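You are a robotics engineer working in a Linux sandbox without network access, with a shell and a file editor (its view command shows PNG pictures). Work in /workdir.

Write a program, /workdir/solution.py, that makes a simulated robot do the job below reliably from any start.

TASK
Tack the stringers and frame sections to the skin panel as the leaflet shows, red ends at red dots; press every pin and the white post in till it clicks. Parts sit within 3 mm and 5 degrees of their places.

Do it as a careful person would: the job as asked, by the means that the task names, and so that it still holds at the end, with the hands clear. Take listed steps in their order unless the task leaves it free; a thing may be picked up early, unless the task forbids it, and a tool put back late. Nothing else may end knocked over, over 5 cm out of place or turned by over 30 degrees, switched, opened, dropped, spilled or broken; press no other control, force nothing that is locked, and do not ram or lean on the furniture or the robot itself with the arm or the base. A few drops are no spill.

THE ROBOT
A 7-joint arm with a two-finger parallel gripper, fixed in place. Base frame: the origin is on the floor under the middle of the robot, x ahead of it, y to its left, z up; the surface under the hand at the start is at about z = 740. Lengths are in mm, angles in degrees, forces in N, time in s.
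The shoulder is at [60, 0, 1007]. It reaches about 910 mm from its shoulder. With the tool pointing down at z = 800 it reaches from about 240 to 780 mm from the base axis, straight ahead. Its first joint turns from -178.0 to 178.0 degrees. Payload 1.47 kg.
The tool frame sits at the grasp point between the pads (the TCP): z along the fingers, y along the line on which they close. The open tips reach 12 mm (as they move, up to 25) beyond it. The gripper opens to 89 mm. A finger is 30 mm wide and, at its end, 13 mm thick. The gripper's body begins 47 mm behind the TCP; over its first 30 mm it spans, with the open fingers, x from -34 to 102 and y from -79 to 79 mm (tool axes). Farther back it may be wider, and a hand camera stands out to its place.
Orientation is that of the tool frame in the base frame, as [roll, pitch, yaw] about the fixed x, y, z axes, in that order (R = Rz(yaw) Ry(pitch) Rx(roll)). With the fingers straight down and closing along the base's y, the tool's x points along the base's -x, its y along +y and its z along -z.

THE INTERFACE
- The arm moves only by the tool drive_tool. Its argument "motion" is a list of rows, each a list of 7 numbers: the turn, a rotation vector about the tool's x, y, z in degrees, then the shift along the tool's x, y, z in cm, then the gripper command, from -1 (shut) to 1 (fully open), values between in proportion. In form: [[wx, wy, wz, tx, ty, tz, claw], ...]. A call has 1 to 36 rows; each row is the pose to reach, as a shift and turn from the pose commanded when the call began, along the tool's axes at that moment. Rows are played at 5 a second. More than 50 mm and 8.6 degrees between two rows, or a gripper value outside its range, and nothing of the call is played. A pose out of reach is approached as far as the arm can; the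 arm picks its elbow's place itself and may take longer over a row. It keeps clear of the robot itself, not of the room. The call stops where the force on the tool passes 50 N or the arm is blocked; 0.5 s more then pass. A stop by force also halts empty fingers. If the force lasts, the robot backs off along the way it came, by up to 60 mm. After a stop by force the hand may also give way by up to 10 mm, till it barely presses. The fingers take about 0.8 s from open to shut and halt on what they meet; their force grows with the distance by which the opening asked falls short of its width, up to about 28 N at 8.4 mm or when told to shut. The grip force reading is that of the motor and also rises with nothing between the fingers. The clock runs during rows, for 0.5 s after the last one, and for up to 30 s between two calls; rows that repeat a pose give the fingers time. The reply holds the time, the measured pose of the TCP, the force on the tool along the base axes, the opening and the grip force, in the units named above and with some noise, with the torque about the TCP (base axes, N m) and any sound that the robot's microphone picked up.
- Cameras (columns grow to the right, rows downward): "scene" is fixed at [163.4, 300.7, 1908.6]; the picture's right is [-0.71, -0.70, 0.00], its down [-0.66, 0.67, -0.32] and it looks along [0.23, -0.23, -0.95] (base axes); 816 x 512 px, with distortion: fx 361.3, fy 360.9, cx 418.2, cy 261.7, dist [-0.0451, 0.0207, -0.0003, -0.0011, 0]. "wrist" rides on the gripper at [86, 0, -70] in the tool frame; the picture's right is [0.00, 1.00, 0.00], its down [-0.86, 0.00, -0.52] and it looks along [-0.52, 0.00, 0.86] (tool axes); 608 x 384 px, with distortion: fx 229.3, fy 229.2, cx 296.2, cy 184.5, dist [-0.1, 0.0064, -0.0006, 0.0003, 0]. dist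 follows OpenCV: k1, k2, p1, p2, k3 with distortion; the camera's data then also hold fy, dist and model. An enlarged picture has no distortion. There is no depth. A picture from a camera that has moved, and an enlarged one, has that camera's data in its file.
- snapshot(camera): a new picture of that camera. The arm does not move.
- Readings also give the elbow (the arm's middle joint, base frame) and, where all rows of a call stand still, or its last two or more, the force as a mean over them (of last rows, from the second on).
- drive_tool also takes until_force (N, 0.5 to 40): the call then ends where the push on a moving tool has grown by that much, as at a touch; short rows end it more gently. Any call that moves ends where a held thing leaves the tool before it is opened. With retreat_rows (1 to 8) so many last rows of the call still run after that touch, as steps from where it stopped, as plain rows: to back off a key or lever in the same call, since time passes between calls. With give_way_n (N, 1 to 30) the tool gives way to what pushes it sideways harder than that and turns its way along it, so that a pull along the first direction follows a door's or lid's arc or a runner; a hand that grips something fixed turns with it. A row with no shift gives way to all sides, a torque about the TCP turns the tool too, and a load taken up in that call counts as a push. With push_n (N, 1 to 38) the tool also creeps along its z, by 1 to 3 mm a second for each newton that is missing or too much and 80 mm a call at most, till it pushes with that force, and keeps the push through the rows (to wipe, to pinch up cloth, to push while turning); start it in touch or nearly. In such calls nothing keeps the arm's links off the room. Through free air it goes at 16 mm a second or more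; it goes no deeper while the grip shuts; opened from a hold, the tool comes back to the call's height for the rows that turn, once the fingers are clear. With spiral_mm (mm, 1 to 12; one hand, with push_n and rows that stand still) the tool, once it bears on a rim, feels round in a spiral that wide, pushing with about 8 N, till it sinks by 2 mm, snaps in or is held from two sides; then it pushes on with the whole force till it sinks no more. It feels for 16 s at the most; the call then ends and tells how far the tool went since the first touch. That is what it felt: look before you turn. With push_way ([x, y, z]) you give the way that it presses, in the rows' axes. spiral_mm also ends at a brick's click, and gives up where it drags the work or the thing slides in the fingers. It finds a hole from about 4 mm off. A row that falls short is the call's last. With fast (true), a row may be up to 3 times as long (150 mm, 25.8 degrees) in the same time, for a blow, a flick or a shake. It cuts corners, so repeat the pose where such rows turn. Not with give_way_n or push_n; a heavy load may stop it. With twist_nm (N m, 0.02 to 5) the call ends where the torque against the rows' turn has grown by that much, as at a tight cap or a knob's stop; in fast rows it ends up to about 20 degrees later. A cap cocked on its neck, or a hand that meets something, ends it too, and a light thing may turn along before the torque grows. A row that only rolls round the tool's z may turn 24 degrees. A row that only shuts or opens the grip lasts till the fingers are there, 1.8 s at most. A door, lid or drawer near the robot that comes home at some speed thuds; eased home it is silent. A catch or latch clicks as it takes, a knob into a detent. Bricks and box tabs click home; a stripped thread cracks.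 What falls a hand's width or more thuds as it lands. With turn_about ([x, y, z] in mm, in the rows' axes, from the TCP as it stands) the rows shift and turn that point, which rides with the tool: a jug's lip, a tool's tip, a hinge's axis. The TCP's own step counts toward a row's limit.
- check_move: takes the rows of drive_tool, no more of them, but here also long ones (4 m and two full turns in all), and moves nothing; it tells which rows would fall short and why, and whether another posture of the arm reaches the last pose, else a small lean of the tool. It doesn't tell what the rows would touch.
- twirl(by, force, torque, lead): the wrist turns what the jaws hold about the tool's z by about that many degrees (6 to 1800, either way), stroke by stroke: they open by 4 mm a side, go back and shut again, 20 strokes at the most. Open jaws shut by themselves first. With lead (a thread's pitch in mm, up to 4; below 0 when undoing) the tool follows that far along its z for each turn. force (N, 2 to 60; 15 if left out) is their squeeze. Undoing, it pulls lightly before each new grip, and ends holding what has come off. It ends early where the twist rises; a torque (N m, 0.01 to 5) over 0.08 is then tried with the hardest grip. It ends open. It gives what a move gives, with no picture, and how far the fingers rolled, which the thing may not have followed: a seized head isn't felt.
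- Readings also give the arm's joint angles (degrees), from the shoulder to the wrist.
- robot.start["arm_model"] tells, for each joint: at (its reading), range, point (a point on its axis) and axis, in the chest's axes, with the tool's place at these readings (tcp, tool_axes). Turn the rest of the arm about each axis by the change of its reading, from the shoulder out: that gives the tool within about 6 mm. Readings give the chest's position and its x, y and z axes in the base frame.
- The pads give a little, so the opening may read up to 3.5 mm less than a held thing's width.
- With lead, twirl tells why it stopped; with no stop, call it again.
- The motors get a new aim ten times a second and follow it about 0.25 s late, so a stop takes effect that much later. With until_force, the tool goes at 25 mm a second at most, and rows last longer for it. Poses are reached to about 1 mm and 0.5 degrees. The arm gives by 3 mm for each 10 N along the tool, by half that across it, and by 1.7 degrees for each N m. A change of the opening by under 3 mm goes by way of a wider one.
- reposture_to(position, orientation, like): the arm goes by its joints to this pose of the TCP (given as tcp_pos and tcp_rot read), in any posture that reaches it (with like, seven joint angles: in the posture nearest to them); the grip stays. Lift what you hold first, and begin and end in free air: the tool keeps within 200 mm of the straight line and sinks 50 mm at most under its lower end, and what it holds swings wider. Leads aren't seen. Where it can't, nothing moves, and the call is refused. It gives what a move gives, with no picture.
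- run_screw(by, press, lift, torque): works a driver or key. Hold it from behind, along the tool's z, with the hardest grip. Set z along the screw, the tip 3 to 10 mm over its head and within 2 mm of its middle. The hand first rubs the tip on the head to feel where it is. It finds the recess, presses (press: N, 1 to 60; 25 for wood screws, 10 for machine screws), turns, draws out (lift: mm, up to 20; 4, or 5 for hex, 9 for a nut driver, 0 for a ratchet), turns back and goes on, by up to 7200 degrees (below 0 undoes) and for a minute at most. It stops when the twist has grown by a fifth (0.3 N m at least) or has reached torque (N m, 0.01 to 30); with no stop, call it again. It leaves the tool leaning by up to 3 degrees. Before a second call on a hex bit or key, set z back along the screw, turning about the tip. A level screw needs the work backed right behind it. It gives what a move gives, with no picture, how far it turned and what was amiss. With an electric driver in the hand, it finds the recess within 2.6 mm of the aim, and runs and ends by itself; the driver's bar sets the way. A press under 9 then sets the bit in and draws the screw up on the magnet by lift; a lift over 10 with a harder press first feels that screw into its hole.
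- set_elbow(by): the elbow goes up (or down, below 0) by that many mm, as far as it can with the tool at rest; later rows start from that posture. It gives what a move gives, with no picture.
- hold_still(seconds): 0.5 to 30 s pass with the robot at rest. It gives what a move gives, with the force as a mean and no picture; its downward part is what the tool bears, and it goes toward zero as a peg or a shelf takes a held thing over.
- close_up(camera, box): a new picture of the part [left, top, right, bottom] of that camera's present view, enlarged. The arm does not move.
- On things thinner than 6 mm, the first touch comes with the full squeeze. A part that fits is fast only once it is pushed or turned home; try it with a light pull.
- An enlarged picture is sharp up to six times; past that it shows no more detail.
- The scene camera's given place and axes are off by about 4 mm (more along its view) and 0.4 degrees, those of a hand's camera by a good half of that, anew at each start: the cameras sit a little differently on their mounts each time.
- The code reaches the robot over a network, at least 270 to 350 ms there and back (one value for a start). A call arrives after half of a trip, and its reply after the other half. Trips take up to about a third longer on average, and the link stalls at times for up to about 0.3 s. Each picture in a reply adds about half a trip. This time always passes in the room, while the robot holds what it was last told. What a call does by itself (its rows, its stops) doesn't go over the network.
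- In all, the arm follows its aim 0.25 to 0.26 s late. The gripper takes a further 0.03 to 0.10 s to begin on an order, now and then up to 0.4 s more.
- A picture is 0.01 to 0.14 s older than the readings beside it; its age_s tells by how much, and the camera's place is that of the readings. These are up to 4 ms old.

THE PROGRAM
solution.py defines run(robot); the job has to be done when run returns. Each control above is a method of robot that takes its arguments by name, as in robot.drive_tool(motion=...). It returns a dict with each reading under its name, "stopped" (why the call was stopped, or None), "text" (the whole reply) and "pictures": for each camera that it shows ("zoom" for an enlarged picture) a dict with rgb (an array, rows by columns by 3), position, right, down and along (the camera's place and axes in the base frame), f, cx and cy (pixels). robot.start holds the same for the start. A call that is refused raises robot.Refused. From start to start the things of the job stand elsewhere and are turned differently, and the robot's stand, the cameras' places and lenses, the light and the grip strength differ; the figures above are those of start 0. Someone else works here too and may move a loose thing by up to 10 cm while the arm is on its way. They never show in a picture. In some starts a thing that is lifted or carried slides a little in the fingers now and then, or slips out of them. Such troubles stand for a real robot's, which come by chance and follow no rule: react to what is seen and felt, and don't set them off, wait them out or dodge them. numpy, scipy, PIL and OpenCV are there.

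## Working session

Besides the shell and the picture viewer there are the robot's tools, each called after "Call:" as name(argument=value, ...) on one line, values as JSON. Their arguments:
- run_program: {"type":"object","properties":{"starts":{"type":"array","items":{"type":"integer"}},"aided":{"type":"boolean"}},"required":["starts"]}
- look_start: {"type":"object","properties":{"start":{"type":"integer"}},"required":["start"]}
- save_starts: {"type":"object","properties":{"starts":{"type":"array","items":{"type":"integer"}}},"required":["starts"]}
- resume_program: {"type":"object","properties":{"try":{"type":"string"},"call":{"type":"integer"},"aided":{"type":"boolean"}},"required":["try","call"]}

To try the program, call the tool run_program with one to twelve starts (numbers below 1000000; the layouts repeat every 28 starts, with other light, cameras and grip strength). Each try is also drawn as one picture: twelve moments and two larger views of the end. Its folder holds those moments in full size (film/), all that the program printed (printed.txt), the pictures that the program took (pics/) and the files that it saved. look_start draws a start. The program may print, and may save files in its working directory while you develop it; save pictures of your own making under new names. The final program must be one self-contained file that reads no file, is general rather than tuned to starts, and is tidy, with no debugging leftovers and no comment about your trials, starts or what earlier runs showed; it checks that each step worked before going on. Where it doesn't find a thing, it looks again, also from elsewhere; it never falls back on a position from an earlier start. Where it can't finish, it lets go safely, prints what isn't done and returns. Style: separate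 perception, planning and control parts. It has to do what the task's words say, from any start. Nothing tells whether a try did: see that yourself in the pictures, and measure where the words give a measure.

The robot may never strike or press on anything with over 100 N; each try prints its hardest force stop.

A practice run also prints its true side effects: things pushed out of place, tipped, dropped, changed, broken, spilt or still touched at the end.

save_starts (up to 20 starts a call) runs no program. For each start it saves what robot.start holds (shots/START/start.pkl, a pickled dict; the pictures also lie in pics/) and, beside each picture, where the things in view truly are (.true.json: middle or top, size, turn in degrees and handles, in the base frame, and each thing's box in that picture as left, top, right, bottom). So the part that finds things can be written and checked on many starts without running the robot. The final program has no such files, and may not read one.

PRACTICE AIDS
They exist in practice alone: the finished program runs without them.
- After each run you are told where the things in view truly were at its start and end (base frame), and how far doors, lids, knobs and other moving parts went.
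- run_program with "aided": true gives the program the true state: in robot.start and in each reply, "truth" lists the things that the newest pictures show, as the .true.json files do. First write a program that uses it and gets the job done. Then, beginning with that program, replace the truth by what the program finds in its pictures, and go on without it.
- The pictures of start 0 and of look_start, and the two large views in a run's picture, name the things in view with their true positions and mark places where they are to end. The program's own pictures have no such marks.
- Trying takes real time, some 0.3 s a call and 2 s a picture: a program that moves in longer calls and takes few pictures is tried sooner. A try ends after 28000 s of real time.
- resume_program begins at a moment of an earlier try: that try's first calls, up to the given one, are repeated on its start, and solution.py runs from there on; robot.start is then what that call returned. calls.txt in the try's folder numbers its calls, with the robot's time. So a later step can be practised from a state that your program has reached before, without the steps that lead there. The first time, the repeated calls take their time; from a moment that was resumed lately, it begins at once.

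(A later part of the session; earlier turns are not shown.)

View /workdir/pics/a.png

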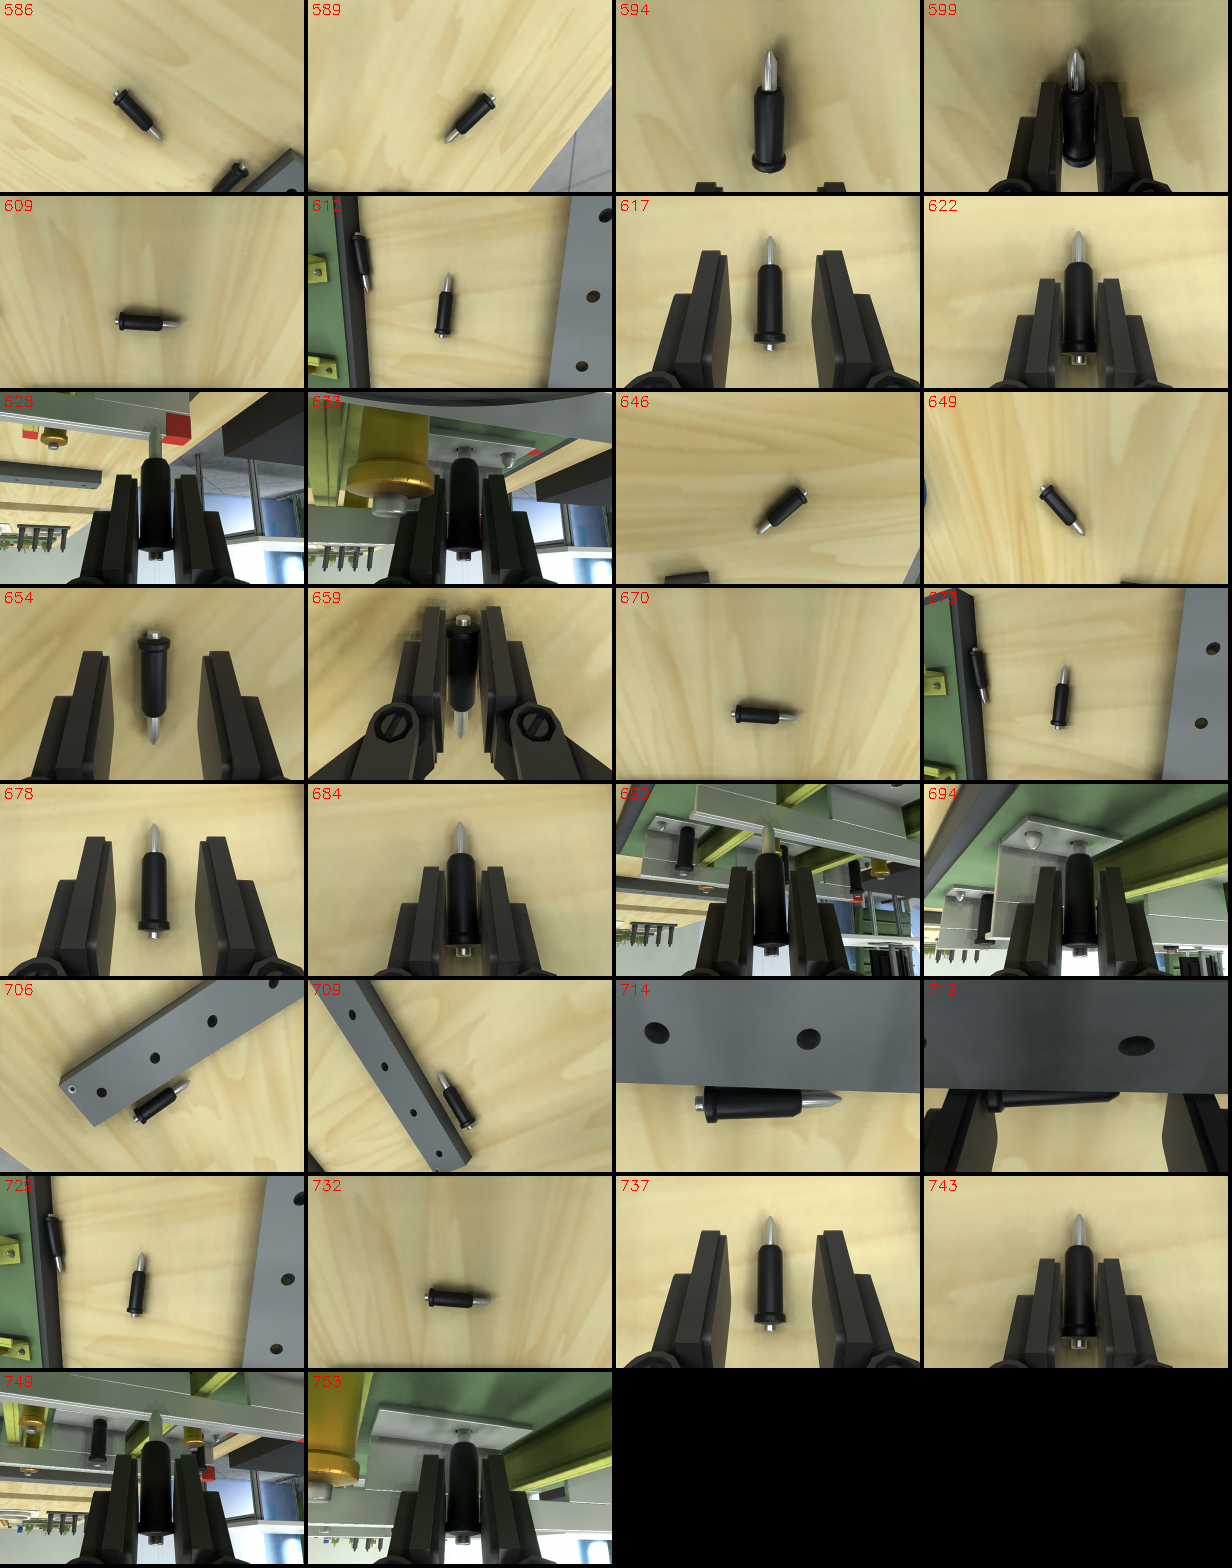

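```bash
cd /workdir && cat dev/build.sh && wc -l src/* && cat src/34_pins.py
```

```text
#!/bin/bash
# build.sh [extra files...]: src/*.py + extras -> solution.py ; without extras the note(...) lines are stripped (final build); also dev/lib.py for offline use
cd /workdir; python3 - "$@" <<'P'
import glob,sys,re
j=lambda fs:'\n\n\n'.join(open(f).read().strip('\n') for f in fs)+'\n'
S=sorted(glob.glob('src/*.py')); open('dev/lib.py','w').write(j(S)); s=j(S+sys.argv[1:])
if not sys.argv[1:]: s=re.sub(r'(?m)^ *note\(.*\n','',s)
open('solution.py','w').write(s)
P
python3 -m py_compile solution.py && wc -l solution.py; python3 -m pyflakes solution.py 2>/dev/null | head
   179 src/00_head.py
   208 src/10_drawing.py
   160 src/20_view.py
    63 src/25_panel.py
   181 src/30_study.py
   114 src/32_bars.py
    69 src/33_toppled.py
   290 src/34_pins.py
   178 src/40_kinematics.py
   233 src/45_paths.py
   352 src/50_grasps.py
   152 src/55_righting.py
   142 src/57_shoving.py
   134 src/60_arm.py
   194 src/70_lookout.py
   390 src/75_hands.py
    86 src/80_job.py
  3125 total
# ======================================================================================
# Perception: pins and the post
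# ======================================================================================

PLUNGER = 3.0


def pin_rim(kind):
    """Points round a pin's silhouette, one to a row.

    Columns: station along the pin, offset across it, bulge of the end face, the outward
    normal (along, across), the room inside, whether it is steel there, and a weight.
    """
    stations, radii = np.array(kind.outline, float).T
    rows = []
    for side in (1, -1):
        for s in np.r_[kind.head + 1.5, np.linspace(kind.head + 7, kind.shoulder - 1.5, 8)]:
            rows.append((s, side * np.interp(s, stations, radii), 0, 0, side, 5, 0, 1))
        for s in np.linspace(kind.shoulder + 3, kind.point - 4.5, 3):
            r = np.interp(s, stations, radii)
            rows.append((s, side * r, 0, 0, side, r, kind is not POST, 1))
        for end, s, r in ((-1, kind.head, kind.radius - 0.3),
                          (1, kind.shoulder, np.interp(kind.shoulder - 0.01, stations, radii))):
            for angle in np.radians((25, 45, 62) if end < 0 or kind is POST else (0, 45)):
                rows.append((s, side * r * np.sin(angle), end * r * np.cos(angle),
                             end * 0.95, side * 0.3 * np.sin(angle), 3, 0, 1.2))
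        rows.append((kind.head + 3, side * kind.radius, 0, 0, side, 5, 0, 1))
    rows.append((kind.point - 0.7, 0, 0, 1, 0, 5, kind is not POST, 1))
    if kind is not POST:
        rows.append((kind.head - PLUNGER, 0, -2, -1, 0, 1.5, 1, 1.5))
    return np.array(rows, float)


PIN_RIMS = {kind: pin_rim(kind) for kind in PIN_KINDS}


def pin_scores(studies, kind, middles, axes, band):
    """For each pose, the contrast across its silhouette: about 1 where a pin truly is."""
    s, across, bulge, out_along, out_across, room, steel, weight = PIN_RIMS[kind].T
    total, count = 0.0, 0.0
    for study in studies:
        sight = unit(middles - study.view.camera.p)
        sideways = unit(np.cross(axes, sight))
        lengthwise = np.cross(sight, sideways)
        radial = np.cross(sideways, axes)
        radial *= np.sign((radial * lengthwise).sum(1, keepdims=True))
        rim = middles[:, None] + np.c_[s, across, bulge] @ np.stack([axes, sideways, radial], 1)
        out = np.c_[out_along, out_across] @ np.stack([lengthwise, sideways], 1)
        wide = max(band, 2.4 / study.view.scale(middles[0]))
        both = np.stack([rim - out * np.minimum(wide, room)[:, None], rim + out * wide])
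        pixels = study.view.project(both)
        values = np.where(steel > 0, study.view.read(study.likeness[STEEL], pixels),
                          study.view.read(study.likeness[kind], pixels))
        values[study.view.read(study.relief, pixels, 1e4) > both[..., 2] + 5] = np.nan
        known = ~np.isnan(values)
        inside, outside = np.nan_to_num(values)
        contrast = np.where(known[1], np.clip(inside - outside, -1, 1), 0.5 * np.minimum(inside, 1))
        total = total + (contrast * known[0]) @ weight
        count = count + known[0] @ weight
    return total / np.maximum(count, 0.6 * weight.sum() * len(studies))


def climb(rate, middles, axes, constrain, stages, rng, tries=70):
    """Improve several poses at once by ever smaller random steps. Returns them and their rates."""
    for size, band in stages:
        shifts, swings = rng.normal(size=(2, len(middles), tries, 3)) * size
        shifts[:, 0] = swings[:, 0] = 0
        m, a = constrain((middles[:, None] + shifts).reshape(-1, 3),
                         unit(axes[:, None] + swings / 16).reshape(-1, 3))
        elite = np.argsort(-rate(m, a, band).reshape(-1, tries), 1)[:, :max(3, tries // 20), None]
        middles, axes = (np.take_along_axis(x.reshape(-1, tries, 3), elite, 1).mean(1)
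                         for x in (m, a))
        middles, axes = constrain(middles, unit(axes))
    return middles, axes, rate(middles, axes, stages[-1][1])


ROUGH_STAGES = [(3, 3), (2, 2.5), (1.3, 2), (0.8, 1.5)]
FINE_STAGES = [(1, 1.5), (0.7, 1.2), (0.5, 1), (0.3, 0.8), (0.2, 0.8), (0.1, 0.8)]


def fit_pin(rate, kind, middles, axes, constrain, starts=5):
    """The best (pose, score) that can be reached from some guesses, either way round."""
    rng = np.random.default_rng(0)
    middles, axes = constrain(middles, axes)
    best = np.argsort(-rate(middles, axes, 3.0))[:starts]
    middles, axes, scores = climb(rate, middles[best], axes[best], constrain, ROUGH_STAGES, rng)
    middle, axis = middles[scores.argmax()], axes[scores.argmax()]
    middles = np.array([middle, middle + axis * (kind.head + kind.shoulder)])
    middles, axes, scores = climb(rate, middles, np.array([axis, -axis]), constrain,
                                  ROUGH_STAGES[2:] + FINE_STAGES, rng, 160)
    return pose_along(middles[scores.argmax()], axes[scores.argmax()]), scores.max()


def rate_at_rest(studies, bench, kind):
    """Rates poses by the pictures, less for those that hover or sink into known things."""
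    obstacles = bench.obstacles(bench.of(kind, placed=False))
    stations, radii = kind.beads.T
    front = stations > kind.balance

    def rate(middles, axes, band):
        beads = middles[:, None] + stations[:, None] * axes[:, None]
        room = obstacles.distance(beads, 20) - radii
        sunk = np.maximum(-room.min(1) - 1, 0)
        hover = np.maximum(np.maximum(room[:, front].min(1), room[:, ~front].min(1)) - 3, 0)
        return (pin_scores(studies, kind, middles, axes, band) - np.minimum(0.04 * sunk, 0.2)
                - np.minimum(0.02 * hover, 0.12) * (abs(axes[:, 2]) < 0.99))
    return rate


def lying_on(bench, kind):
    """Constraint for a pin that lies flat."""
    def constrain(middles, axes):
        return kind.lying(np.c_[middles[:, :2], bench.level_under(middles)], axes)
    return constrain


def standing_in_hole(bench, kind):
    """Constraint for a pin that stands in a hole of a rack or of the work, not always home."""
    holes = bench.panel([place.p for place in kind.rack_places + kind.places])

    def constrain(middles, axes):
        nearest = holes[np.linalg.norm(middles[:, None] - holes, axis=2).argmin(1)]
        return (nearest + np.clip(middles - nearest, (-2, -2, 0), (2, 2, 9)),
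                np.zeros_like(axes) - UP)
    return constrain


def anywhere_on(bench, kind):
    """Constraint for a pin that may lean or stand: low, but not inside the bench top."""
    def constrain(middles, axes):
        level = np.hypot(axes[:, 0], axes[:, 1])
        lowest = np.max([r * level - s * axes[:, 2] for s, r in kind.outline], 0)
        return np.c_[middles[:, :2], np.clip(middles[:, 2], bench.top + lowest - 0.5,
                                             bench.top + 70)], axes
    return constrain


def pin_at(studies, bench, kind, pixels):
    """The best (pose, score) of a pin that covers some of these pixels of the last study."""
    rng, view = np.random.default_rng(1), studies[-1].view
    level = bench.level_under(view.on_level(pixels.mean(0), bench.panel.p[2] + 6))
    rate = rate_at_rest(studies, bench, kind)

    def seen_at(heights):
        return view.on_level(pixels[rng.integers(len(pixels), size=len(heights))],
                             level + heights[:, None])

    def guesses(points, slopes):
        axes = unit(heading(rng.uniform(0, 2 * np.pi, len(points))) + np.tan(slopes)[:, None] * UP)
        return points - kind.balance * axes, axes
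    best = fit_pin(rate, kind, *guesses(seen_at(np.full(900, 6.0)), np.zeros(900)),
                   lying_on(bench, kind))
    if best[1] > (0.72 if len(studies) == 1 else 0.85):
        return best
    points = seen_at(rng.uniform(5, 45, 4000 * len(studies)))
    points = points[np.argsort(-average_likeness(studies, kind, points[:, None], len(studies) - 0.5))]
    middles, axes = guesses(points[:4000], rng.uniform(-1.57, 1.57, 4000))
    standing = standing_in_hole(bench, kind)
    near = np.linalg.norm(standing(middles, axes)[0] - middles, axis=1) < 10
    if near.any():
        best = max(best, fit_pin(functools.partial(pin_scores, studies, kind), kind, middles[near],
                                 axes[near], standing), key=lambda fit: fit[1])
    free = fit_pin(rate, kind, np.vstack([middles, best[0].p]), np.vstack([axes, best[0].axis]),
                   anywhere_on(bench, kind), 4 * len(studies) + 1)
    return free if free[1] > best[1] + 0.15 / len(studies) ** 1.3 else best


def find_pins(study, bench, kind):
    """The loose pins of a kind in a study, as Things."""
    view, found, scale = study.view, [], study.pixels_per_mm
    left = ((np.nan_to_num(study.likeness[kind]) > 0.5) & ~study.foreign).astype(np.uint8)
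    left = cv2.morphologyEx(left, cv2.MORPH_CLOSE, disc(1.5 * scale))
    for _ in range(14):
        cores = blobs(cv2.distanceTransform(left, cv2.DIST_L2, 3) > 4.3 * study.scale)
        if not cores:
            break
        pixels = np.stack(cores[0][::-1], 1)
        thing = Thing(kind, *pin_at([study], bench, kind, pixels))
        covered = view.cover([s.corners() for s in thing.solids], 1.5 * scale)
        if thing.score > 0.4 and covered[cores[0]].any():
            left[covered] = 0
            if all(np.linalg.norm(other.pose.p - thing.pose.p) > 9 for other in found):
                found.append(thing)
        else:
            core = np.zeros_like(left)
            core[cores[0]] = 1
            left[cv2.dilate(core, disc(4 * scale)) > 0] = 0
    return found


def pin_body(thing):
    """Points along the axis of a pin's thick part."""
    kind = thing.kind
    return thing.pose([(s, 0, 0) for s in np.linspace(kind.head + 5, kind.shoulder - 5, 9)])


def note_pins(study, bench):
    """Bring the bench's loose pins up to date with what a study shows."""
    def overlap(a, b):
        first, second = (study.view.project(pin_body(pin)) for pin in (a, b))
        apart = np.linalg.norm(first[:, None] - second, axis=2) / study.view.scale(a.pose.p)
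        return apart[4, 4] < 10 or (apart.min(1) < 5).mean() > 0.5

    for kind in PIN_KINDS:
        for old in filter(study.shows_well, bench.of(kind, placed=False)):
            sight = unit(study.view.camera.p - old.pose.p)
            if average_likeness([study], kind, pin_body(old) + 6 * sight, 1) < 0.3:
                bench.forget(old)
        if not bench.lacks(kind):
            continue
        for thing in filter(study.frames, find_pins(study, bench, kind)):
            rivals = [old for old in bench.of(kind, placed=False) if overlap(thing, old)]
            if bench.may_lie(thing) and (study.shows_well(thing) or not rivals):
                bench.forget(*rivals)
                bench.things.append(thing)


def pin_from_sides(studies, bench, thing):
    """(pose, score) of a pin that is about where it is thought to be, from several studies."""
    return pin_at(studies, bench, thing.kind, studies[-1].view.project(pin_body(thing)))


def pin_nearby(study, bench, thing):
    """(pose, score) of a pin in one study, if it is within a few mm of its known pose."""
    kind, pose = thing.kind, thing.pose
    rate = functools.partial(pin_scores, [study], kind)
    if bench.lies_flat(thing):
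        middles, axes, scores = climb(rate, pose.p[None], pose.axis[None], lying_on(bench, kind),
                                      ROUGH_STAGES[2:] + FINE_STAGES, np.random.default_rng(0), 160)
        if scores[0] > 0.5:
            return pose.aligned(pose_along(middles[0], axes[0])), scores[0]
    return pose, rate(pose.p[None], pose.axis[None], 1.5)[0]


def edge_field(view, kind, part, step):
    """Direction and strength of the edges about a held pin, whatever their colours.

    Rows run along the pin from 12 mm behind its head; `part` is its pose in the tool frame.
    Also returns how far each point lies inside the pin's outline.
    """
    along, across = np.meshgrid(np.arange(kind.head - 12, kind.point + 10, step),
                                np.arange(-9.5, 9.51, step), indexing="ij")
    points = part.p + along[..., None] * part.axis + across[..., None] * [0, 1, 0]
    patch = tones(view.sample(view.rgb, view.tool(points), 0.0)) * [1, 2, 2]
    lengthwise, sideways = np.gradient(cv2.GaussianBlur(patch, (0, 0), 0.2 / step), step, axis=(0, 1))
    field = ((lengthwise + 1j * sideways) ** 2).sum(-1)
    field /= abs(field) + 0.06
    depth = np.min([np.interp(along + shift, *np.array(kind.outline).T, 0, 0)
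                    for shift in (-4, 0, 4)], 0) - abs(across)
    return np.dstack([field.real, field.imag]).astype(np.float32), depth


def movement_in_hand(before, after, kind, part):
    """How a held pin has moved between two views; in doubt, the least that fits.

    Returns its slide, its swing about its ring, and how well its head and its point match.
    The post is held by both its collars and cannot swing, so its front collar tells all.
    """
    step, along, aside, shifts, matches = 0.1, 50, 20, [], []
    (old, depth), (new, _) = (edge_field(view, kind, part, step) for view in (before, after))
    old[(depth > 1.2) | (depth < -6)] = 0
    options = np.arange(-along, along + 1) * step
    windows = [(kind.head - 5, kind.head + 4, 45), (kind.shoulder - 4, kind.point + 3, 21)]
    for low, high, margin in [(kind.shoulder - 7, kind.point, 21)] * 2 if kind is POST else windows:
        first, last = (round((s - kind.head + 12) / step) for s in (low, high))
        pattern = old[first:last, margin:-margin]
        area = new[first - along:last + along, margin - aside:aside - margin]
        fit = cv2.matchTemplate(area, pattern, cv2.TM_CCORR).max(1) / (pattern ** 2).sum()
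        best = (fit * (1 - 0.06 * abs(options))).argmax()
        shifts.append(options[best])
        matches.append(fit[best])
    sight = unit(part([kind.shoulder, 0, 0]) - before.tool.local(before.camera.p))
    lever = (kind.shoulder - kind.head + 4) / np.tan(angle_between(sight, part.axis))
    return shifts[0], (shifts[1] - shifts[0]) / lever, *matches


def skew_in_hand(view, kind, part):
    """How far a held pin's point stands aside, along the tool's y; it pivots on its ring."""
    step = 0.1
    lengthwise_edges = -edge_field(view, kind, part, step)[0][..., 0]
    stations = np.r_[np.linspace(-12, -5, 8) + kind.shoulder,
                     np.linspace(kind.shoulder + 3, kind.point - 5, 16)]
    radii = np.interp(stations, *np.array(kind.outline).T)
    options = np.arange(-3.4, 3.41, step)
    middles = options[:, None] * (stations - kind.head) / (kind.point - kind.head)
    rows = np.round((stations - kind.head + 12) / step).astype(int)
    columns = np.round((middles + np.array([radii, -radii])[:, None] + 9.5) / step).astype(int)
    fit = lengthwise_edges[rows, np.clip(columns, 0, lengthwise_edges.shape[1] - 1)].mean((0, 2))
    fit = np.convolve(fit, np.hanning(11) / 5, "same")
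    return options[fit.argmax()]
```

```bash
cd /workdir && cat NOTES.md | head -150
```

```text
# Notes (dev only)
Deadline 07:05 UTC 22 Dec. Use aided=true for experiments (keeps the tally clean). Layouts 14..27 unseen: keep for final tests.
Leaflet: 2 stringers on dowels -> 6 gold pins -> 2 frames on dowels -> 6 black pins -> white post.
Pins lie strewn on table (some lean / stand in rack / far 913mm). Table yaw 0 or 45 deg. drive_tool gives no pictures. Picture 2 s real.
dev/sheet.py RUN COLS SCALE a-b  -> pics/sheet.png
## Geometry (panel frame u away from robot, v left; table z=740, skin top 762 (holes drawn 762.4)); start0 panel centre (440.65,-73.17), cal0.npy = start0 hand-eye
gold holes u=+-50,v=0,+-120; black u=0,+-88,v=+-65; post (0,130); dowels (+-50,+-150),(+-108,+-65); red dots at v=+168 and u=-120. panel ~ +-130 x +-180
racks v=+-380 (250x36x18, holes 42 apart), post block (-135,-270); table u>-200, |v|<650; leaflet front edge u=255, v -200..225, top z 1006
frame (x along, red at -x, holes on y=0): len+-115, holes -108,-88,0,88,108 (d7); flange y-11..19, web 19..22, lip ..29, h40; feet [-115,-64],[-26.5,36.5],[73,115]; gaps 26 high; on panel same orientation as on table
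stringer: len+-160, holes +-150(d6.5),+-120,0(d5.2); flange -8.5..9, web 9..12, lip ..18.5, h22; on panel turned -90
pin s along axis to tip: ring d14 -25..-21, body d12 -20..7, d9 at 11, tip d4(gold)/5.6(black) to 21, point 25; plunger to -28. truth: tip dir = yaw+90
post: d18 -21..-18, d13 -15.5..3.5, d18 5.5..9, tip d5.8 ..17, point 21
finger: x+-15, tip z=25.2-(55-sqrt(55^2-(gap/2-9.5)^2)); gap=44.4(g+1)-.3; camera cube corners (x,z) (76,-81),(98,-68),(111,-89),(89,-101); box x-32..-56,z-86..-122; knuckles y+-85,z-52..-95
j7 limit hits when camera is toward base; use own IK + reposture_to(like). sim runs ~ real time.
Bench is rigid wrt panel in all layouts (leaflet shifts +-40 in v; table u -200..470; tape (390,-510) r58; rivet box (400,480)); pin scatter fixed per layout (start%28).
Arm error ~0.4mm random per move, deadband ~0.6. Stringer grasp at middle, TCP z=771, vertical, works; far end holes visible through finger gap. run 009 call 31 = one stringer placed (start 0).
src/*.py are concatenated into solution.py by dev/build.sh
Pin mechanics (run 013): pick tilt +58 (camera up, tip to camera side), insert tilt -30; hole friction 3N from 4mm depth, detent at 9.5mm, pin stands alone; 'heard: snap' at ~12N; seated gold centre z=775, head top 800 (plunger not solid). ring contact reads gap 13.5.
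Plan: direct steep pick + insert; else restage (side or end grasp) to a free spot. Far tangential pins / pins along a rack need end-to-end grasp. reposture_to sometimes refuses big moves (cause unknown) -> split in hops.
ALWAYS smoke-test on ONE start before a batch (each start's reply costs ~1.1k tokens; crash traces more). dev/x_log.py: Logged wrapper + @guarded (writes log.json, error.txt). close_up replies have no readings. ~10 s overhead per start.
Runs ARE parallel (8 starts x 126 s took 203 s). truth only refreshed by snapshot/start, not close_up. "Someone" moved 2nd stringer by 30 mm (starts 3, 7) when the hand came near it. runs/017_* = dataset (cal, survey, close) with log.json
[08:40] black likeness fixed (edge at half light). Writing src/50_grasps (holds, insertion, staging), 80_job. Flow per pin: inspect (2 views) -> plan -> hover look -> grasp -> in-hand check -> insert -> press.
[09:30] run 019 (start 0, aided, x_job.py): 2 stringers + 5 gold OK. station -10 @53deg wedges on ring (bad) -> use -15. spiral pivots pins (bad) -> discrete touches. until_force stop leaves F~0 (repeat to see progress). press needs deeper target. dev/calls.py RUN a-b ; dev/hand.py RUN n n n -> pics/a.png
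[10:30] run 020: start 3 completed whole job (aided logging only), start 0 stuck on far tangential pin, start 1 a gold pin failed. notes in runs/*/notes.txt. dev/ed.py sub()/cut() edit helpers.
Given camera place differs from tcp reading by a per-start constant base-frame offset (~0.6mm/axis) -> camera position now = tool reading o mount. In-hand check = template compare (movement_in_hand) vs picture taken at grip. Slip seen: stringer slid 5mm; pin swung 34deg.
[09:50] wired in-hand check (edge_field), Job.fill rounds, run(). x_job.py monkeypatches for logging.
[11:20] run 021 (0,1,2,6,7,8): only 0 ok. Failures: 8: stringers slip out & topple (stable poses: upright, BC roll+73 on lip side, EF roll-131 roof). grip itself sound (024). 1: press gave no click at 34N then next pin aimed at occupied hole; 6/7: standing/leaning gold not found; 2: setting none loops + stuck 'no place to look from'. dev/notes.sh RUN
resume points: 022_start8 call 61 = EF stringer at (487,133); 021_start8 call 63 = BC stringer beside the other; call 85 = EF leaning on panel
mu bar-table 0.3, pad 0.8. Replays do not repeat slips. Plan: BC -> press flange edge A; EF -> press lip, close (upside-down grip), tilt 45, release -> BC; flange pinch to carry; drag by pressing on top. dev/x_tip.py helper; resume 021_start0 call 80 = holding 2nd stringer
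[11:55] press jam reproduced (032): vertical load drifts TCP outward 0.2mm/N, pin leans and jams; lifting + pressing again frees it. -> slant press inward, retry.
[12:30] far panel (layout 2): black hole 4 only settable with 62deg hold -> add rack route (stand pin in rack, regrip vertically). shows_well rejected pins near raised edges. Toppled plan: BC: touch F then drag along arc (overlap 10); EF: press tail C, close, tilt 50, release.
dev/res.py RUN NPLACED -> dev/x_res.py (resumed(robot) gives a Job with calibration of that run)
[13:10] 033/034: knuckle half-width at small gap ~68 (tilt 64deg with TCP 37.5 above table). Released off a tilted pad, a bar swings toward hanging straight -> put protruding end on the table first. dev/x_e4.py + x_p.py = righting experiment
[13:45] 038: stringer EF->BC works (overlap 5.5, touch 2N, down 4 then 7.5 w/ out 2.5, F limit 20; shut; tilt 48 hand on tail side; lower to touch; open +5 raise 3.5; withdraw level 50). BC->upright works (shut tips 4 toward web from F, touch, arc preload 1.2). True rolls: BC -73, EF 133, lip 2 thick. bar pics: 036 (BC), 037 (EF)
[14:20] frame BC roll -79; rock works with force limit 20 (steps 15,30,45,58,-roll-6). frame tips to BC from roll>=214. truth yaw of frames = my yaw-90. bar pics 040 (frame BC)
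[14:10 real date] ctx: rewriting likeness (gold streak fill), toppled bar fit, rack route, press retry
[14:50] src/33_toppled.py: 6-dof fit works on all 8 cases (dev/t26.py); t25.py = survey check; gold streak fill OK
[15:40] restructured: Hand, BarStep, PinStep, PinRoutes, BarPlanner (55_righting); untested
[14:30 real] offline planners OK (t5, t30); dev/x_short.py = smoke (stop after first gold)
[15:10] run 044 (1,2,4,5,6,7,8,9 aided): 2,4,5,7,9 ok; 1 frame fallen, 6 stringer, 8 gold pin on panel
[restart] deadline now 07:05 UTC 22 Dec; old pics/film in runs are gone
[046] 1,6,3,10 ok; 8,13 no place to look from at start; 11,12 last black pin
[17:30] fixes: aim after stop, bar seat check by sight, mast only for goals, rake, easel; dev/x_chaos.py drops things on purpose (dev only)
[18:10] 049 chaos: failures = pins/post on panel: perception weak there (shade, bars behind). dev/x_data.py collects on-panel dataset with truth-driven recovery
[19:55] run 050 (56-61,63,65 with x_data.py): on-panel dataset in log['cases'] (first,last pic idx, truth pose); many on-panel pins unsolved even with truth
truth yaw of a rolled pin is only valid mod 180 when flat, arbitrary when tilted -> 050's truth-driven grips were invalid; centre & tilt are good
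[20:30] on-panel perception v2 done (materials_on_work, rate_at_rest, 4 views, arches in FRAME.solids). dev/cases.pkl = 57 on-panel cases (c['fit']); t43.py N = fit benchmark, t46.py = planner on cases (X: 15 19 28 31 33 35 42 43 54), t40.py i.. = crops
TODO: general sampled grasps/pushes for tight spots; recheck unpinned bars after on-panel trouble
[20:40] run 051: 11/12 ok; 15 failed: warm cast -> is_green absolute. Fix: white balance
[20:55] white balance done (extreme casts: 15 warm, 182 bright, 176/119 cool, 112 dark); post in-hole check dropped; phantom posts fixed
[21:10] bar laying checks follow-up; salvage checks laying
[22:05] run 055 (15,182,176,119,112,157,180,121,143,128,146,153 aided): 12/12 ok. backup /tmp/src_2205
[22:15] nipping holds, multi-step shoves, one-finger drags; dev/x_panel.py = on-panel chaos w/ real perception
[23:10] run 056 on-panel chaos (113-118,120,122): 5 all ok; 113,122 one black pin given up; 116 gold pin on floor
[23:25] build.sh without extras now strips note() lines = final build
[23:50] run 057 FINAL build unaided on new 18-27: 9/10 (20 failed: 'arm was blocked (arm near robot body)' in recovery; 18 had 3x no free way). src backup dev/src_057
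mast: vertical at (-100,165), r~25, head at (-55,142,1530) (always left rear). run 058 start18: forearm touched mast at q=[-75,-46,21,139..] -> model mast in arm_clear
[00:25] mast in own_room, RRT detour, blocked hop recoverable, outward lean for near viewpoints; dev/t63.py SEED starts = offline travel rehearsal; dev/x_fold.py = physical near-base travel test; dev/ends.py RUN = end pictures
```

```bash
cd /workdir && cat src/30_study.py src/70_lookout.py
```

```text
# ======================================================================================
# Perception: what each pixel is likely to show
# ======================================================================================

STEEL, PAPER = "steel", "paper"


def ramp(value, low, high):
    return np.clip((value - low) / (high - low), 0, 1).astype(np.float32)


def first_hits(view, solids, floor):
    """For each pixel, the nearest point of the solids or the floor, and that solid's index."""
    rows, columns = view.rgb.shape[:2]
    rays = view.rays(np.mgrid[0.5:columns:2, 0.5:rows:2].T).astype(np.float32)
    reach = (floor - view.camera.p[2]) / np.minimum(rays[..., 2], -1e-3)
    which = np.full(reach.shape, -1.0, np.float32)
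    for index, solid in enumerate(solids):
        near, far = 0.0, reach
        for axis, start, half in zip(solid.pose.R.T, solid.pose.local(view.camera.p), solid.half):
            rate = rays @ axis.astype(np.float32) + 1e-9
            a, b = float(-half - start) / rate, float(half - start) / rate
            near, far = np.maximum(near, np.minimum(a, b)), np.minimum(far, np.maximum(a, b))
        hit = (near > 0) & (near < far)
        reach[hit], which[hit] = near[hit], index
    points = (view.camera.p + rays * reach[..., None]).astype(np.float32)
    return tuple(cv2.resize(image, (columns, rows), interpolation=cv2.INTER_NEAREST)
                 for image in (points, which))


class Study:
    """A view read against what is known of the bench.

    `likeness` holds, for each material, a picture from 0 (not it) to 1 (it), with NaN
    where the hand or a known thing of that colour is in the way. `relief` is the height
    of the known surface in each pixel.
    """

    def __init__(self, view, bench, ignore=()):
        self.view = view
        bars = [bar for bar in bench.bars(placed=False) if bar not in ignore]
        known = ([t for t in bench.things if t.placed and t not in ignore]
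                 + [bar for bar in bars if bar.score > ROUGH_SCORE])
        vague = view.cover([box((-15 - bar.kind.half_length, 15 + bar.kind.half_length), (-35, 75),
                                (0, 45)).at(bar.pose).corners()
                            for bar in bars if bar.kind is FRAME and bar not in known])
        fixed = [s.at(bench.panel) for s in RACKS + [PANEL_BASE, bench.leaflet]
                 + SURROUNDINGS[:2]]
        plates = [(s, t.kind) for t in known if isinstance(t.kind, BarKind) for s in t.solids]
        self.ground = Obstacles(fixed, bench.top)
        points, which = first_hits(view, fixed + [s for s, _ in plates], bench.top)
        x, y, z = np.moveaxis(bench.panel.local(points), -1, 0)
        self.scale = view.scale(points)
        self.pixels_per_mm = min(float(np.median(self.scale)), 6.0)

        hand = view.hand_mask()
        on_bench = ((BENCH_X[0] < x) & (x < BENCH_X[1]) & (BENCH_Y[0] < y) & (y < BENCH_Y[1]))
        wood = (which < 0) & on_bench
        skin = (which == len(RACKS)) & (abs(x) < SKIN_HALF[0]) & (abs(y) < SKIN_HALF[1])
        fixture = (which >= 0) & (which <= len(RACKS))
        rack_top = fixture & (which < len(RACKS)) & (z > RACK_Z - 1)
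        stringers = np.isin(which - len(fixed),
                            [i for i, (_, kind) in enumerate(plates) if kind is STRINGER])
        on_bar = which >= len(fixed)
        self.foreign = hand | self.grown(~(wood | fixture | on_bar))
        certain = on_bar | (which <= len(RACKS) + (bench.leaflet is not LEAFLET_ZONE))
        self.relief = cv2.dilate(np.where(certain, points[..., 2], -1e3).astype(np.float32),
                                 disc(2 * self.pixels_per_mm))
        self.relief[hand] = 1e4

        self.tone = tones(cv2.GaussianBlur(view.rgb, (0, 0), 0.7))
        bare = wood & ~hand
        unclipped = bare & (view.rgb[..., 0] < 243)
        if unclipped.mean() > 0.08:
            bench.wood[1:] = np.median(self.tone[unclipped][::7, 1:], 0)
        if bare.mean() > 0.15:
            bench.wood[0] = np.median(self.tone[bare][::7, 0])
        self.red = is_red(balanced(view.rgb, bench.wood))
        plain = ~self.grown(~wood & ~skin)
        self.likeness = self.materials(self.tone - bench.wood, plain, ~self.grown(~fixture))
        work = skin | (on_bar & (abs(x) < SKIN_HALF[0]) & (abs(y) < SKIN_HALF[1]))
        for material, image in self.materials_on_work(self.tone - bench.wood).items():
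            self.likeness[material][work] = image[work]

        frames = self.grown(on_bar & ~(work & stringers))
        look_alike = {GOLD: self.foreign, BLACK: self.grown(~(wood | work | rack_top)),
                      POST: self.foreign | frames | vague, STEEL: self.grown(~(wood | work)) | frames,
                      STRINGER: self.foreign | self.grown(stringers),
                      FRAME: self.grown(~(wood | skin | stringers))}
        for material, mask in look_alike.items():
            set_pins = view.cover([s.corners() for t in known for s in t.solids
                                   if isinstance(t.kind, PinKind) and material in (t.kind, STEEL)],
                                  2 * self.pixels_per_mm)
            image = self.likeness[material]
            image[hand | ((mask | set_pins) & (image > 0.15))] = np.nan

    def redness(self):
        """A picture that is 1 well within red patches and falls to -1 at 12 mm from them."""
        red = self.red.astype(np.uint8)
        depth = (cv2.distanceTransform(red, cv2.DIST_L2, 3)
                 - cv2.distanceTransform(1 - red, cv2.DIST_L2, 3)) / self.scale
        return np.interp(depth, (-12, 0, 6), (-1, 0.4, 1)).astype(np.float32)

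    def grown(self, mask):
        return cv2.dilate(mask.astype(np.uint8), disc(2 * self.pixels_per_mm)) > 0

    def materials(self, tone, plain, unlike_wood):
        """Likeness pictures from the tones, which are taken against the wood's."""
        light, red, yellow = np.moveaxis(tone, -1, 0)
        not_green = np.maximum(ramp(red, -0.23, -0.16), ramp(-light, 1.4, 1.7))
        grey = ramp(-yellow, 0.05, 0.17) * ramp(-abs(red + 0.06), -0.16, -0.1)
        sooty = ramp(-light, 0.55, 1.05) * ramp(-yellow, -0.03, 0.1) * not_green
        brass = np.where(unlike_wood, ramp(yellow, -0.15, 0.05) * ramp(red, -0.09, -0.02),
                         ramp(yellow, 0.12, 0.42) * ramp(red, -0.04, 0.03))
        gleam = (cv2.morphologyEx(brass, cv2.MORPH_CLOSE, disc(3.8 * self.pixels_per_mm))
                 * ramp(light, -0.45, -0.25))
        return {GOLD: np.maximum(brass, gleam),
                BLACK: (ramp(-light, 0.35, 0.8) * not_green
                        * cv2.dilate(sooty, disc(2 * self.pixels_per_mm))),
                POST: grey * ramp(light + 0.45 * plain, -0.25, -0.05),
                STEEL: grey * ramp(light, -0.8, -0.5),
                PAPER: grey * ramp(light, -0.35, -0.15),
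                STRINGER: ramp(yellow, 0.03, 0.11) * ramp(-red, 0.02, 0.07) * not_green,
                FRAME: grey * ramp(light, -1.2, -0.85)}

    def materials_on_work(self, tone):
        """Likeness pictures against the skin and the bars on it, where shade is deep and tinted.

        Black goes beyond 1, so that a black pin still stands out from its own shadow.
        """
        light, red, yellow = np.moveaxis(tone, -1, 0)
        pale = (ramp(0.6 * red - 0.8 * yellow, -0.01, 0.08) * ramp(light, -1.2, -0.8)
                * ramp(-red, -0.12, -0.03))
        thin = cv2.morphologyEx(light.astype(np.float32), cv2.MORPH_TOPHAT, disc(4 * self.pixels_per_mm))
        return {BLACK: 4 * ramp(-light - 3 * yellow, 1.55, 3.2), POST: pale,
                STEEL: np.maximum(pale, ramp(thin, 0.15, 0.45) * ramp(light, -1.7, -1.3)
                                  * ramp(-yellow, -0.15, -0.05))}

    def shows(self, points):
        """Whether each point is in the picture and not hidden by anything known."""
        return self.view.sample(self.relief, points, 1e4) < points[..., 2] + 3

    def frames(self, thing):
        """Whether all of a thing is within the picture and most of it is clear of the hand."""
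        relief = self.view.sample(self.relief, thing.corners)
        return not np.isnan(relief).any() and (relief < 1e3).mean() > 0.8

    def shows_well(self, thing):
        return self.frames(thing) and self.shows(thing.corners + 2 * UP).mean() > 0.65


def average_likeness(studies, material, points, least):
    """Mean likeness over the last axis of some points, counting those that can be seen."""
    total, count = 0.0, 0
    for study in studies:
        pixels = study.view.project(points)
        values = study.view.read(study.likeness[material], pixels)
        seen = (study.view.read(study.relief, pixels, 1e4) < points[..., 2] + 3) & ~np.isnan(values)
        total, count = total + np.where(seen, np.minimum(values, 1), 0).sum(-1), count + seen.sum(-1)
    return total / np.maximum(count, least)


def find_leaflet(studies, panel):
    """The leaflet's solid in the panel frame, from where its white lower margin is."""
    half = LEAFLET_HALF_WIDTH
    edge = np.linspace(-half + 4, half - 4, 12)
    on = LEAFLET_SLOPE([(0, y, 4) for y in edge] + [(0, s * (half - 4), z) for s in (1, -1)
                                                    for z in (6, 12, 18)])
    off = np.array([(-5, y, 0) for y in edge] + [(x, s * (half + 6), 0) for s in (1, -1)
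                                                 for x in (0, 3, 6)])
    x, y, angle = (a.ravel() for a in np.meshgrid(
        np.arange(222, 280, 4), np.arange(-110, 111, 4), np.arange(-4.5, 4.6, 1.5) * DEG))
    middles = np.c_[x, y, np.full(len(x), BENCH_Z)][:, None]
    white = [average_likeness(studies, PAPER, panel(middles + points @ rot_z(-angle)), 12)
             for points in (on, off)]
    fit = white[0] - white[1]
    if fit.max() < 0.5:
        return LEAFLET_ZONE
    best = fit > fit.max() - 0.02
    return LEAFLET.at(Pose(middles[best, 0].mean(0), rot_z(angle[best].mean())))
# ======================================================================================
# Control: carrying the camera about to find things
# ======================================================================================

SURVEY_TILES = [(-85, -490), (195, -490), (195, -230), (-85, -230), (-60, 0), (130, 0),
                (-85, 230), (195, 230), (195, 490), (-85, 490)]


class Missing(Trouble):
    """A thing is not where it was thought to be."""

    def __init__(self, thing, what="is not where it was seen"):
        super().__init__(f"a {thing.kind.name} {what}")
        self.thing = thing


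class Lookout:
    """Takes the hand camera to where it sees what is asked for."""

    def __init__(self, arm, bench):
        self.arm, self.bench = arm, bench
        self.camera = HandCamera(arm)
        self.surveys = 0

    def planner(self):
        return Planner(self.arm.kin, self.bench.obstacles())

    def can_face(self, target, distance, toward=UP, facings=None):
        """Bring the camera to a distance from a target, about in the direction `toward`.

        Returns whether there is a place to look from.
        """
        planner = self.planner()
        return any(self.arm.travel(planner, pose, q) for farther in (0, 50, 120)
                   for pose, q in planner.viewpoints(self.camera.mount, target, distance + farther,
                                                     self.arm.joints, toward, facings)[:4])

    def face(self, *view):
        if not self.can_face(*view):
            raise Trouble("no place to look from")

    def around(self, target, radius):
        return self.camera.shoot(target + radius * heading(np.arange(8) * np.pi / 4))

    def in_hand(self, hold):
        """A picture of the pin between the fingers."""
        room = box((-36, 36), (-12, 12), (-12, 12))
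        return self.camera.shoot(room.at(self.arm.pose @ hold.part).corners())

    def locate_panel(self):
        """Find the panel from above, then measure it and the camera's mounting together."""
        level = NOMINAL_BENCH_HEIGHT - BENCH_Z
        patch = green_patch([View(p) for p in self.arm.robot.start["pictures"].values()], level)
        guesses = [] if patch is None else [patch.mean(0)]
        guesses += list(450 * heading(np.radians([0, 50, -50, 100, -100])) + level * UP)
        for guess in guesses:
            for _ in range(2):
                self.face(guess, 400)
                view = self.around(guess, 420)
                self.bench.panel = find_panel(view, level)
                if self.bench.panel and self._measure_panel():
                    return
                self.bench.panel = None
                patch = green_patch([view], level)
                if patch is None:
                    break
                guess = patch.mean(0)
        raise Trouble("the skin panel is not found")

    def _measure_panel(self):
        panel, views = self.bench.panel, []
        ahead = bearing(panel.axis)
        for x, y, toward, facing in ((0, 70, (0, 0, 1), 0), (0, 55, (0, 0.7, 1), 90),
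                                     (0, 0, (0.6, 0, 1), 0), (0, -55, (0, -0.7, 1), -90),
                                     (0, -70, (0, 0, 1), 0)):
            target = panel([x, y, 0])
            self.face(target, 225, panel.R @ unit(toward),
                      ahead + (facing + np.array([0, 25, -25])) * DEG)
            views.append(self.around(target, 105))
        try:
            panel, _, _ = calibrate(views, panel, 9)
            self.bench.panel, self.camera.correction, error = calibrate(views, panel, 7)
        except Trouble:
            return False
        return error < 0.5

    def survey(self):
        """Look over the whole bench, each time from other angles, and note every loose part."""
        panel, views = self.bench.panel, []
        toward = panel.R @ unit(UP + 0.35 * (self.surveys > 0) * heading(2.1 * self.surveys))
        self.surveys += 1
        for x, y in SURVEY_TILES:
            if self.can_face(panel([x, y, BENCH_Z]), 370, toward,
                             bearing(panel.axis) + np.radians([0, 15, -15, 40, -40])):
                views.append(self.camera.shoot(panel(
                    [(x + a, y + b, BENCH_Z) for a in (-140, 140) for b in (-190, 190)])))
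        self.bench.forget(*self.bench.loose())
        studies = [Study(view, self.bench) for view in views]
        if self.bench.leaflet is LEAFLET_ZONE:
            self.bench.leaflet = find_leaflet(studies, panel)
        note_bars(studies, self.bench)
        for view in views:
            note_pins(Study(view, self.bench), self.bench)

    def search(self, point):
        """Look widely round a point, and note what lies there now."""
        self.face(point, 380)
        note_bars([Study(self.around(point, 250), self.bench, self.bench.loose())], self.bench)
        note_pins(Study(self.around(point, 150), self.bench), self.bench)

    def inspect_bar(self, bar):
        """Measure a bar: on its holes if it stands upright, else on its outline from three sides."""
        level, studies = pose_along(bar.pose.p, bar.pose.axis), []
        reach = bar.kind.half_length + 15
        for lean in (-0.5, 0, 0.7):
            self.face(level.p, 270, unit(UP + lean * level.R[:, 1]),
                      bearing(level.axis) + np.radians([90, -90, 60, -60, 120, -120]))
            view = self.camera.shoot(box((-reach, reach), (-45, 45), (-10, 40)).at(level).corners())
            studies.append(Study(view, self.bench, [bar]))
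            if len(studies) == 3:
                bar.pose, bar.score = fit_fallen_bar(studies, bar)
            if len(studies) > 1 and bar.pose.R[2, 2] > 0.99:
                pose = fit_upright_bar(studies[:2], self.bench, bar)
                if pose is not None:
                    bar.pose, bar.score = pose, 1.0
                    return
        if bar.score < 0.55:
            raise Missing(bar)

    def sight_lines(self, pin):
        """Directions to see a pin from: the freest first, then those that differ from them."""
        across = pose_along(pin.pose.p, pin.pose.axis).R[:, 1]
        across *= np.sign(across @ (self.arm.pose.p - pin.pose.p)) or 1
        lean = 0.5 + 0.3 * abs(pin.pose.axis[2])
        angles = bearing(across) + np.radians([0, 180, 90, -90, 45, -135, 135, -45])
        lines = np.vstack([unit(UP + lean * heading(angles)), UP])
        sight = pin_body(pin)[:, None, None] + np.arange(8, 60, 4)[:, None, None] * lines
        blocked = self.bench.obstacles([pin]).distance(sight).min(1) < 3
        cost = blocked.mean(0) + 0.01 * np.arange(len(lines))
        for _ in lines:
            best = lines[cost.argmin()]
            cost[cost.argmin()] = np.inf
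            cost += 0.5 * ramp(lines @ best, 0.8, 1)
            yield best

    def inspect_pin(self, pin):
        """Measure a pin from two sides, or from four where it is hard to make out.

        Its neighbours are noted too. Returns it as seen now.
        """
        on_work = self.bench.on_panel(pin)
        showing, others = [], []
        for toward in self.sight_lines(pin):
            if not self.can_face(pin.pose.p, 200, toward):
                continue
            study = Study(self.around(pin.pose.p, 75), self.bench)
            note_pins(study, self.bench)
            seen = self.bench.nearest(pin.kind, pin.pose.p, 30)
            if seen is None and not on_work:
                raise Missing(pin)
            (others if seen in (None, pin) else showing).append(study)
            pin, studies = seen or pin, others + showing
            if len(studies) == 4 or (len(studies) == 2 and not on_work):
                pin.pose, pin.score = pin_from_sides(studies, self.bench, pin)
                if len(studies) == 4 or pin.score > 0.6:
                    break
        else:
            if not others + showing:
                raise Trouble("no place to look from")
            pin.pose, pin.score = pin_from_sides(others + showing, self.bench, pin)
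        if pin.score < (0.3 if on_work else 0.45):
            raise Missing(pin)
        self.bench.things = [thing for thing in self.bench.things if thing.placed
                             or np.linalg.norm(thing.pose.p - pin.pose.p) > 9 + 9 * on_work
                             or thing.kind is not pin.kind] + [pin]
        return pin

    def confirm(self, thing):
        """From the hover above a thing, check that it is still there and refine its pose."""
        if isinstance(thing.kind, BarKind):
            if not thing.upright:
                return
            study = Study(self.around(thing.pose.p, 60), self.bench, [thing])
            nominal, seen = bar_holes([study], thing.kind, thing.pose, 3).transpose(1, 0, 2)
            if len(seen) and abs(seen - nominal).max() < 1.8:
                thing.pose = thing.pose.nudged([(seen - nominal)[:, 0].mean(), 0, 0, 0, 0, 0])
            elif study.shows(level_grid(thing.pose, (-6, 6), (-5, 5), 5, thing.kind.flange)).all():
                raise Missing(thing)
        else:
            study = Study(self.around(thing.pose.p, 45), self.bench)
            pose, score = pin_nearby(study, self.bench, thing)
            if score < 0.35 or np.linalg.norm(pose.p - thing.pose.p) > 3:
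                raise Missing(thing)
            thing.pose = pose
```

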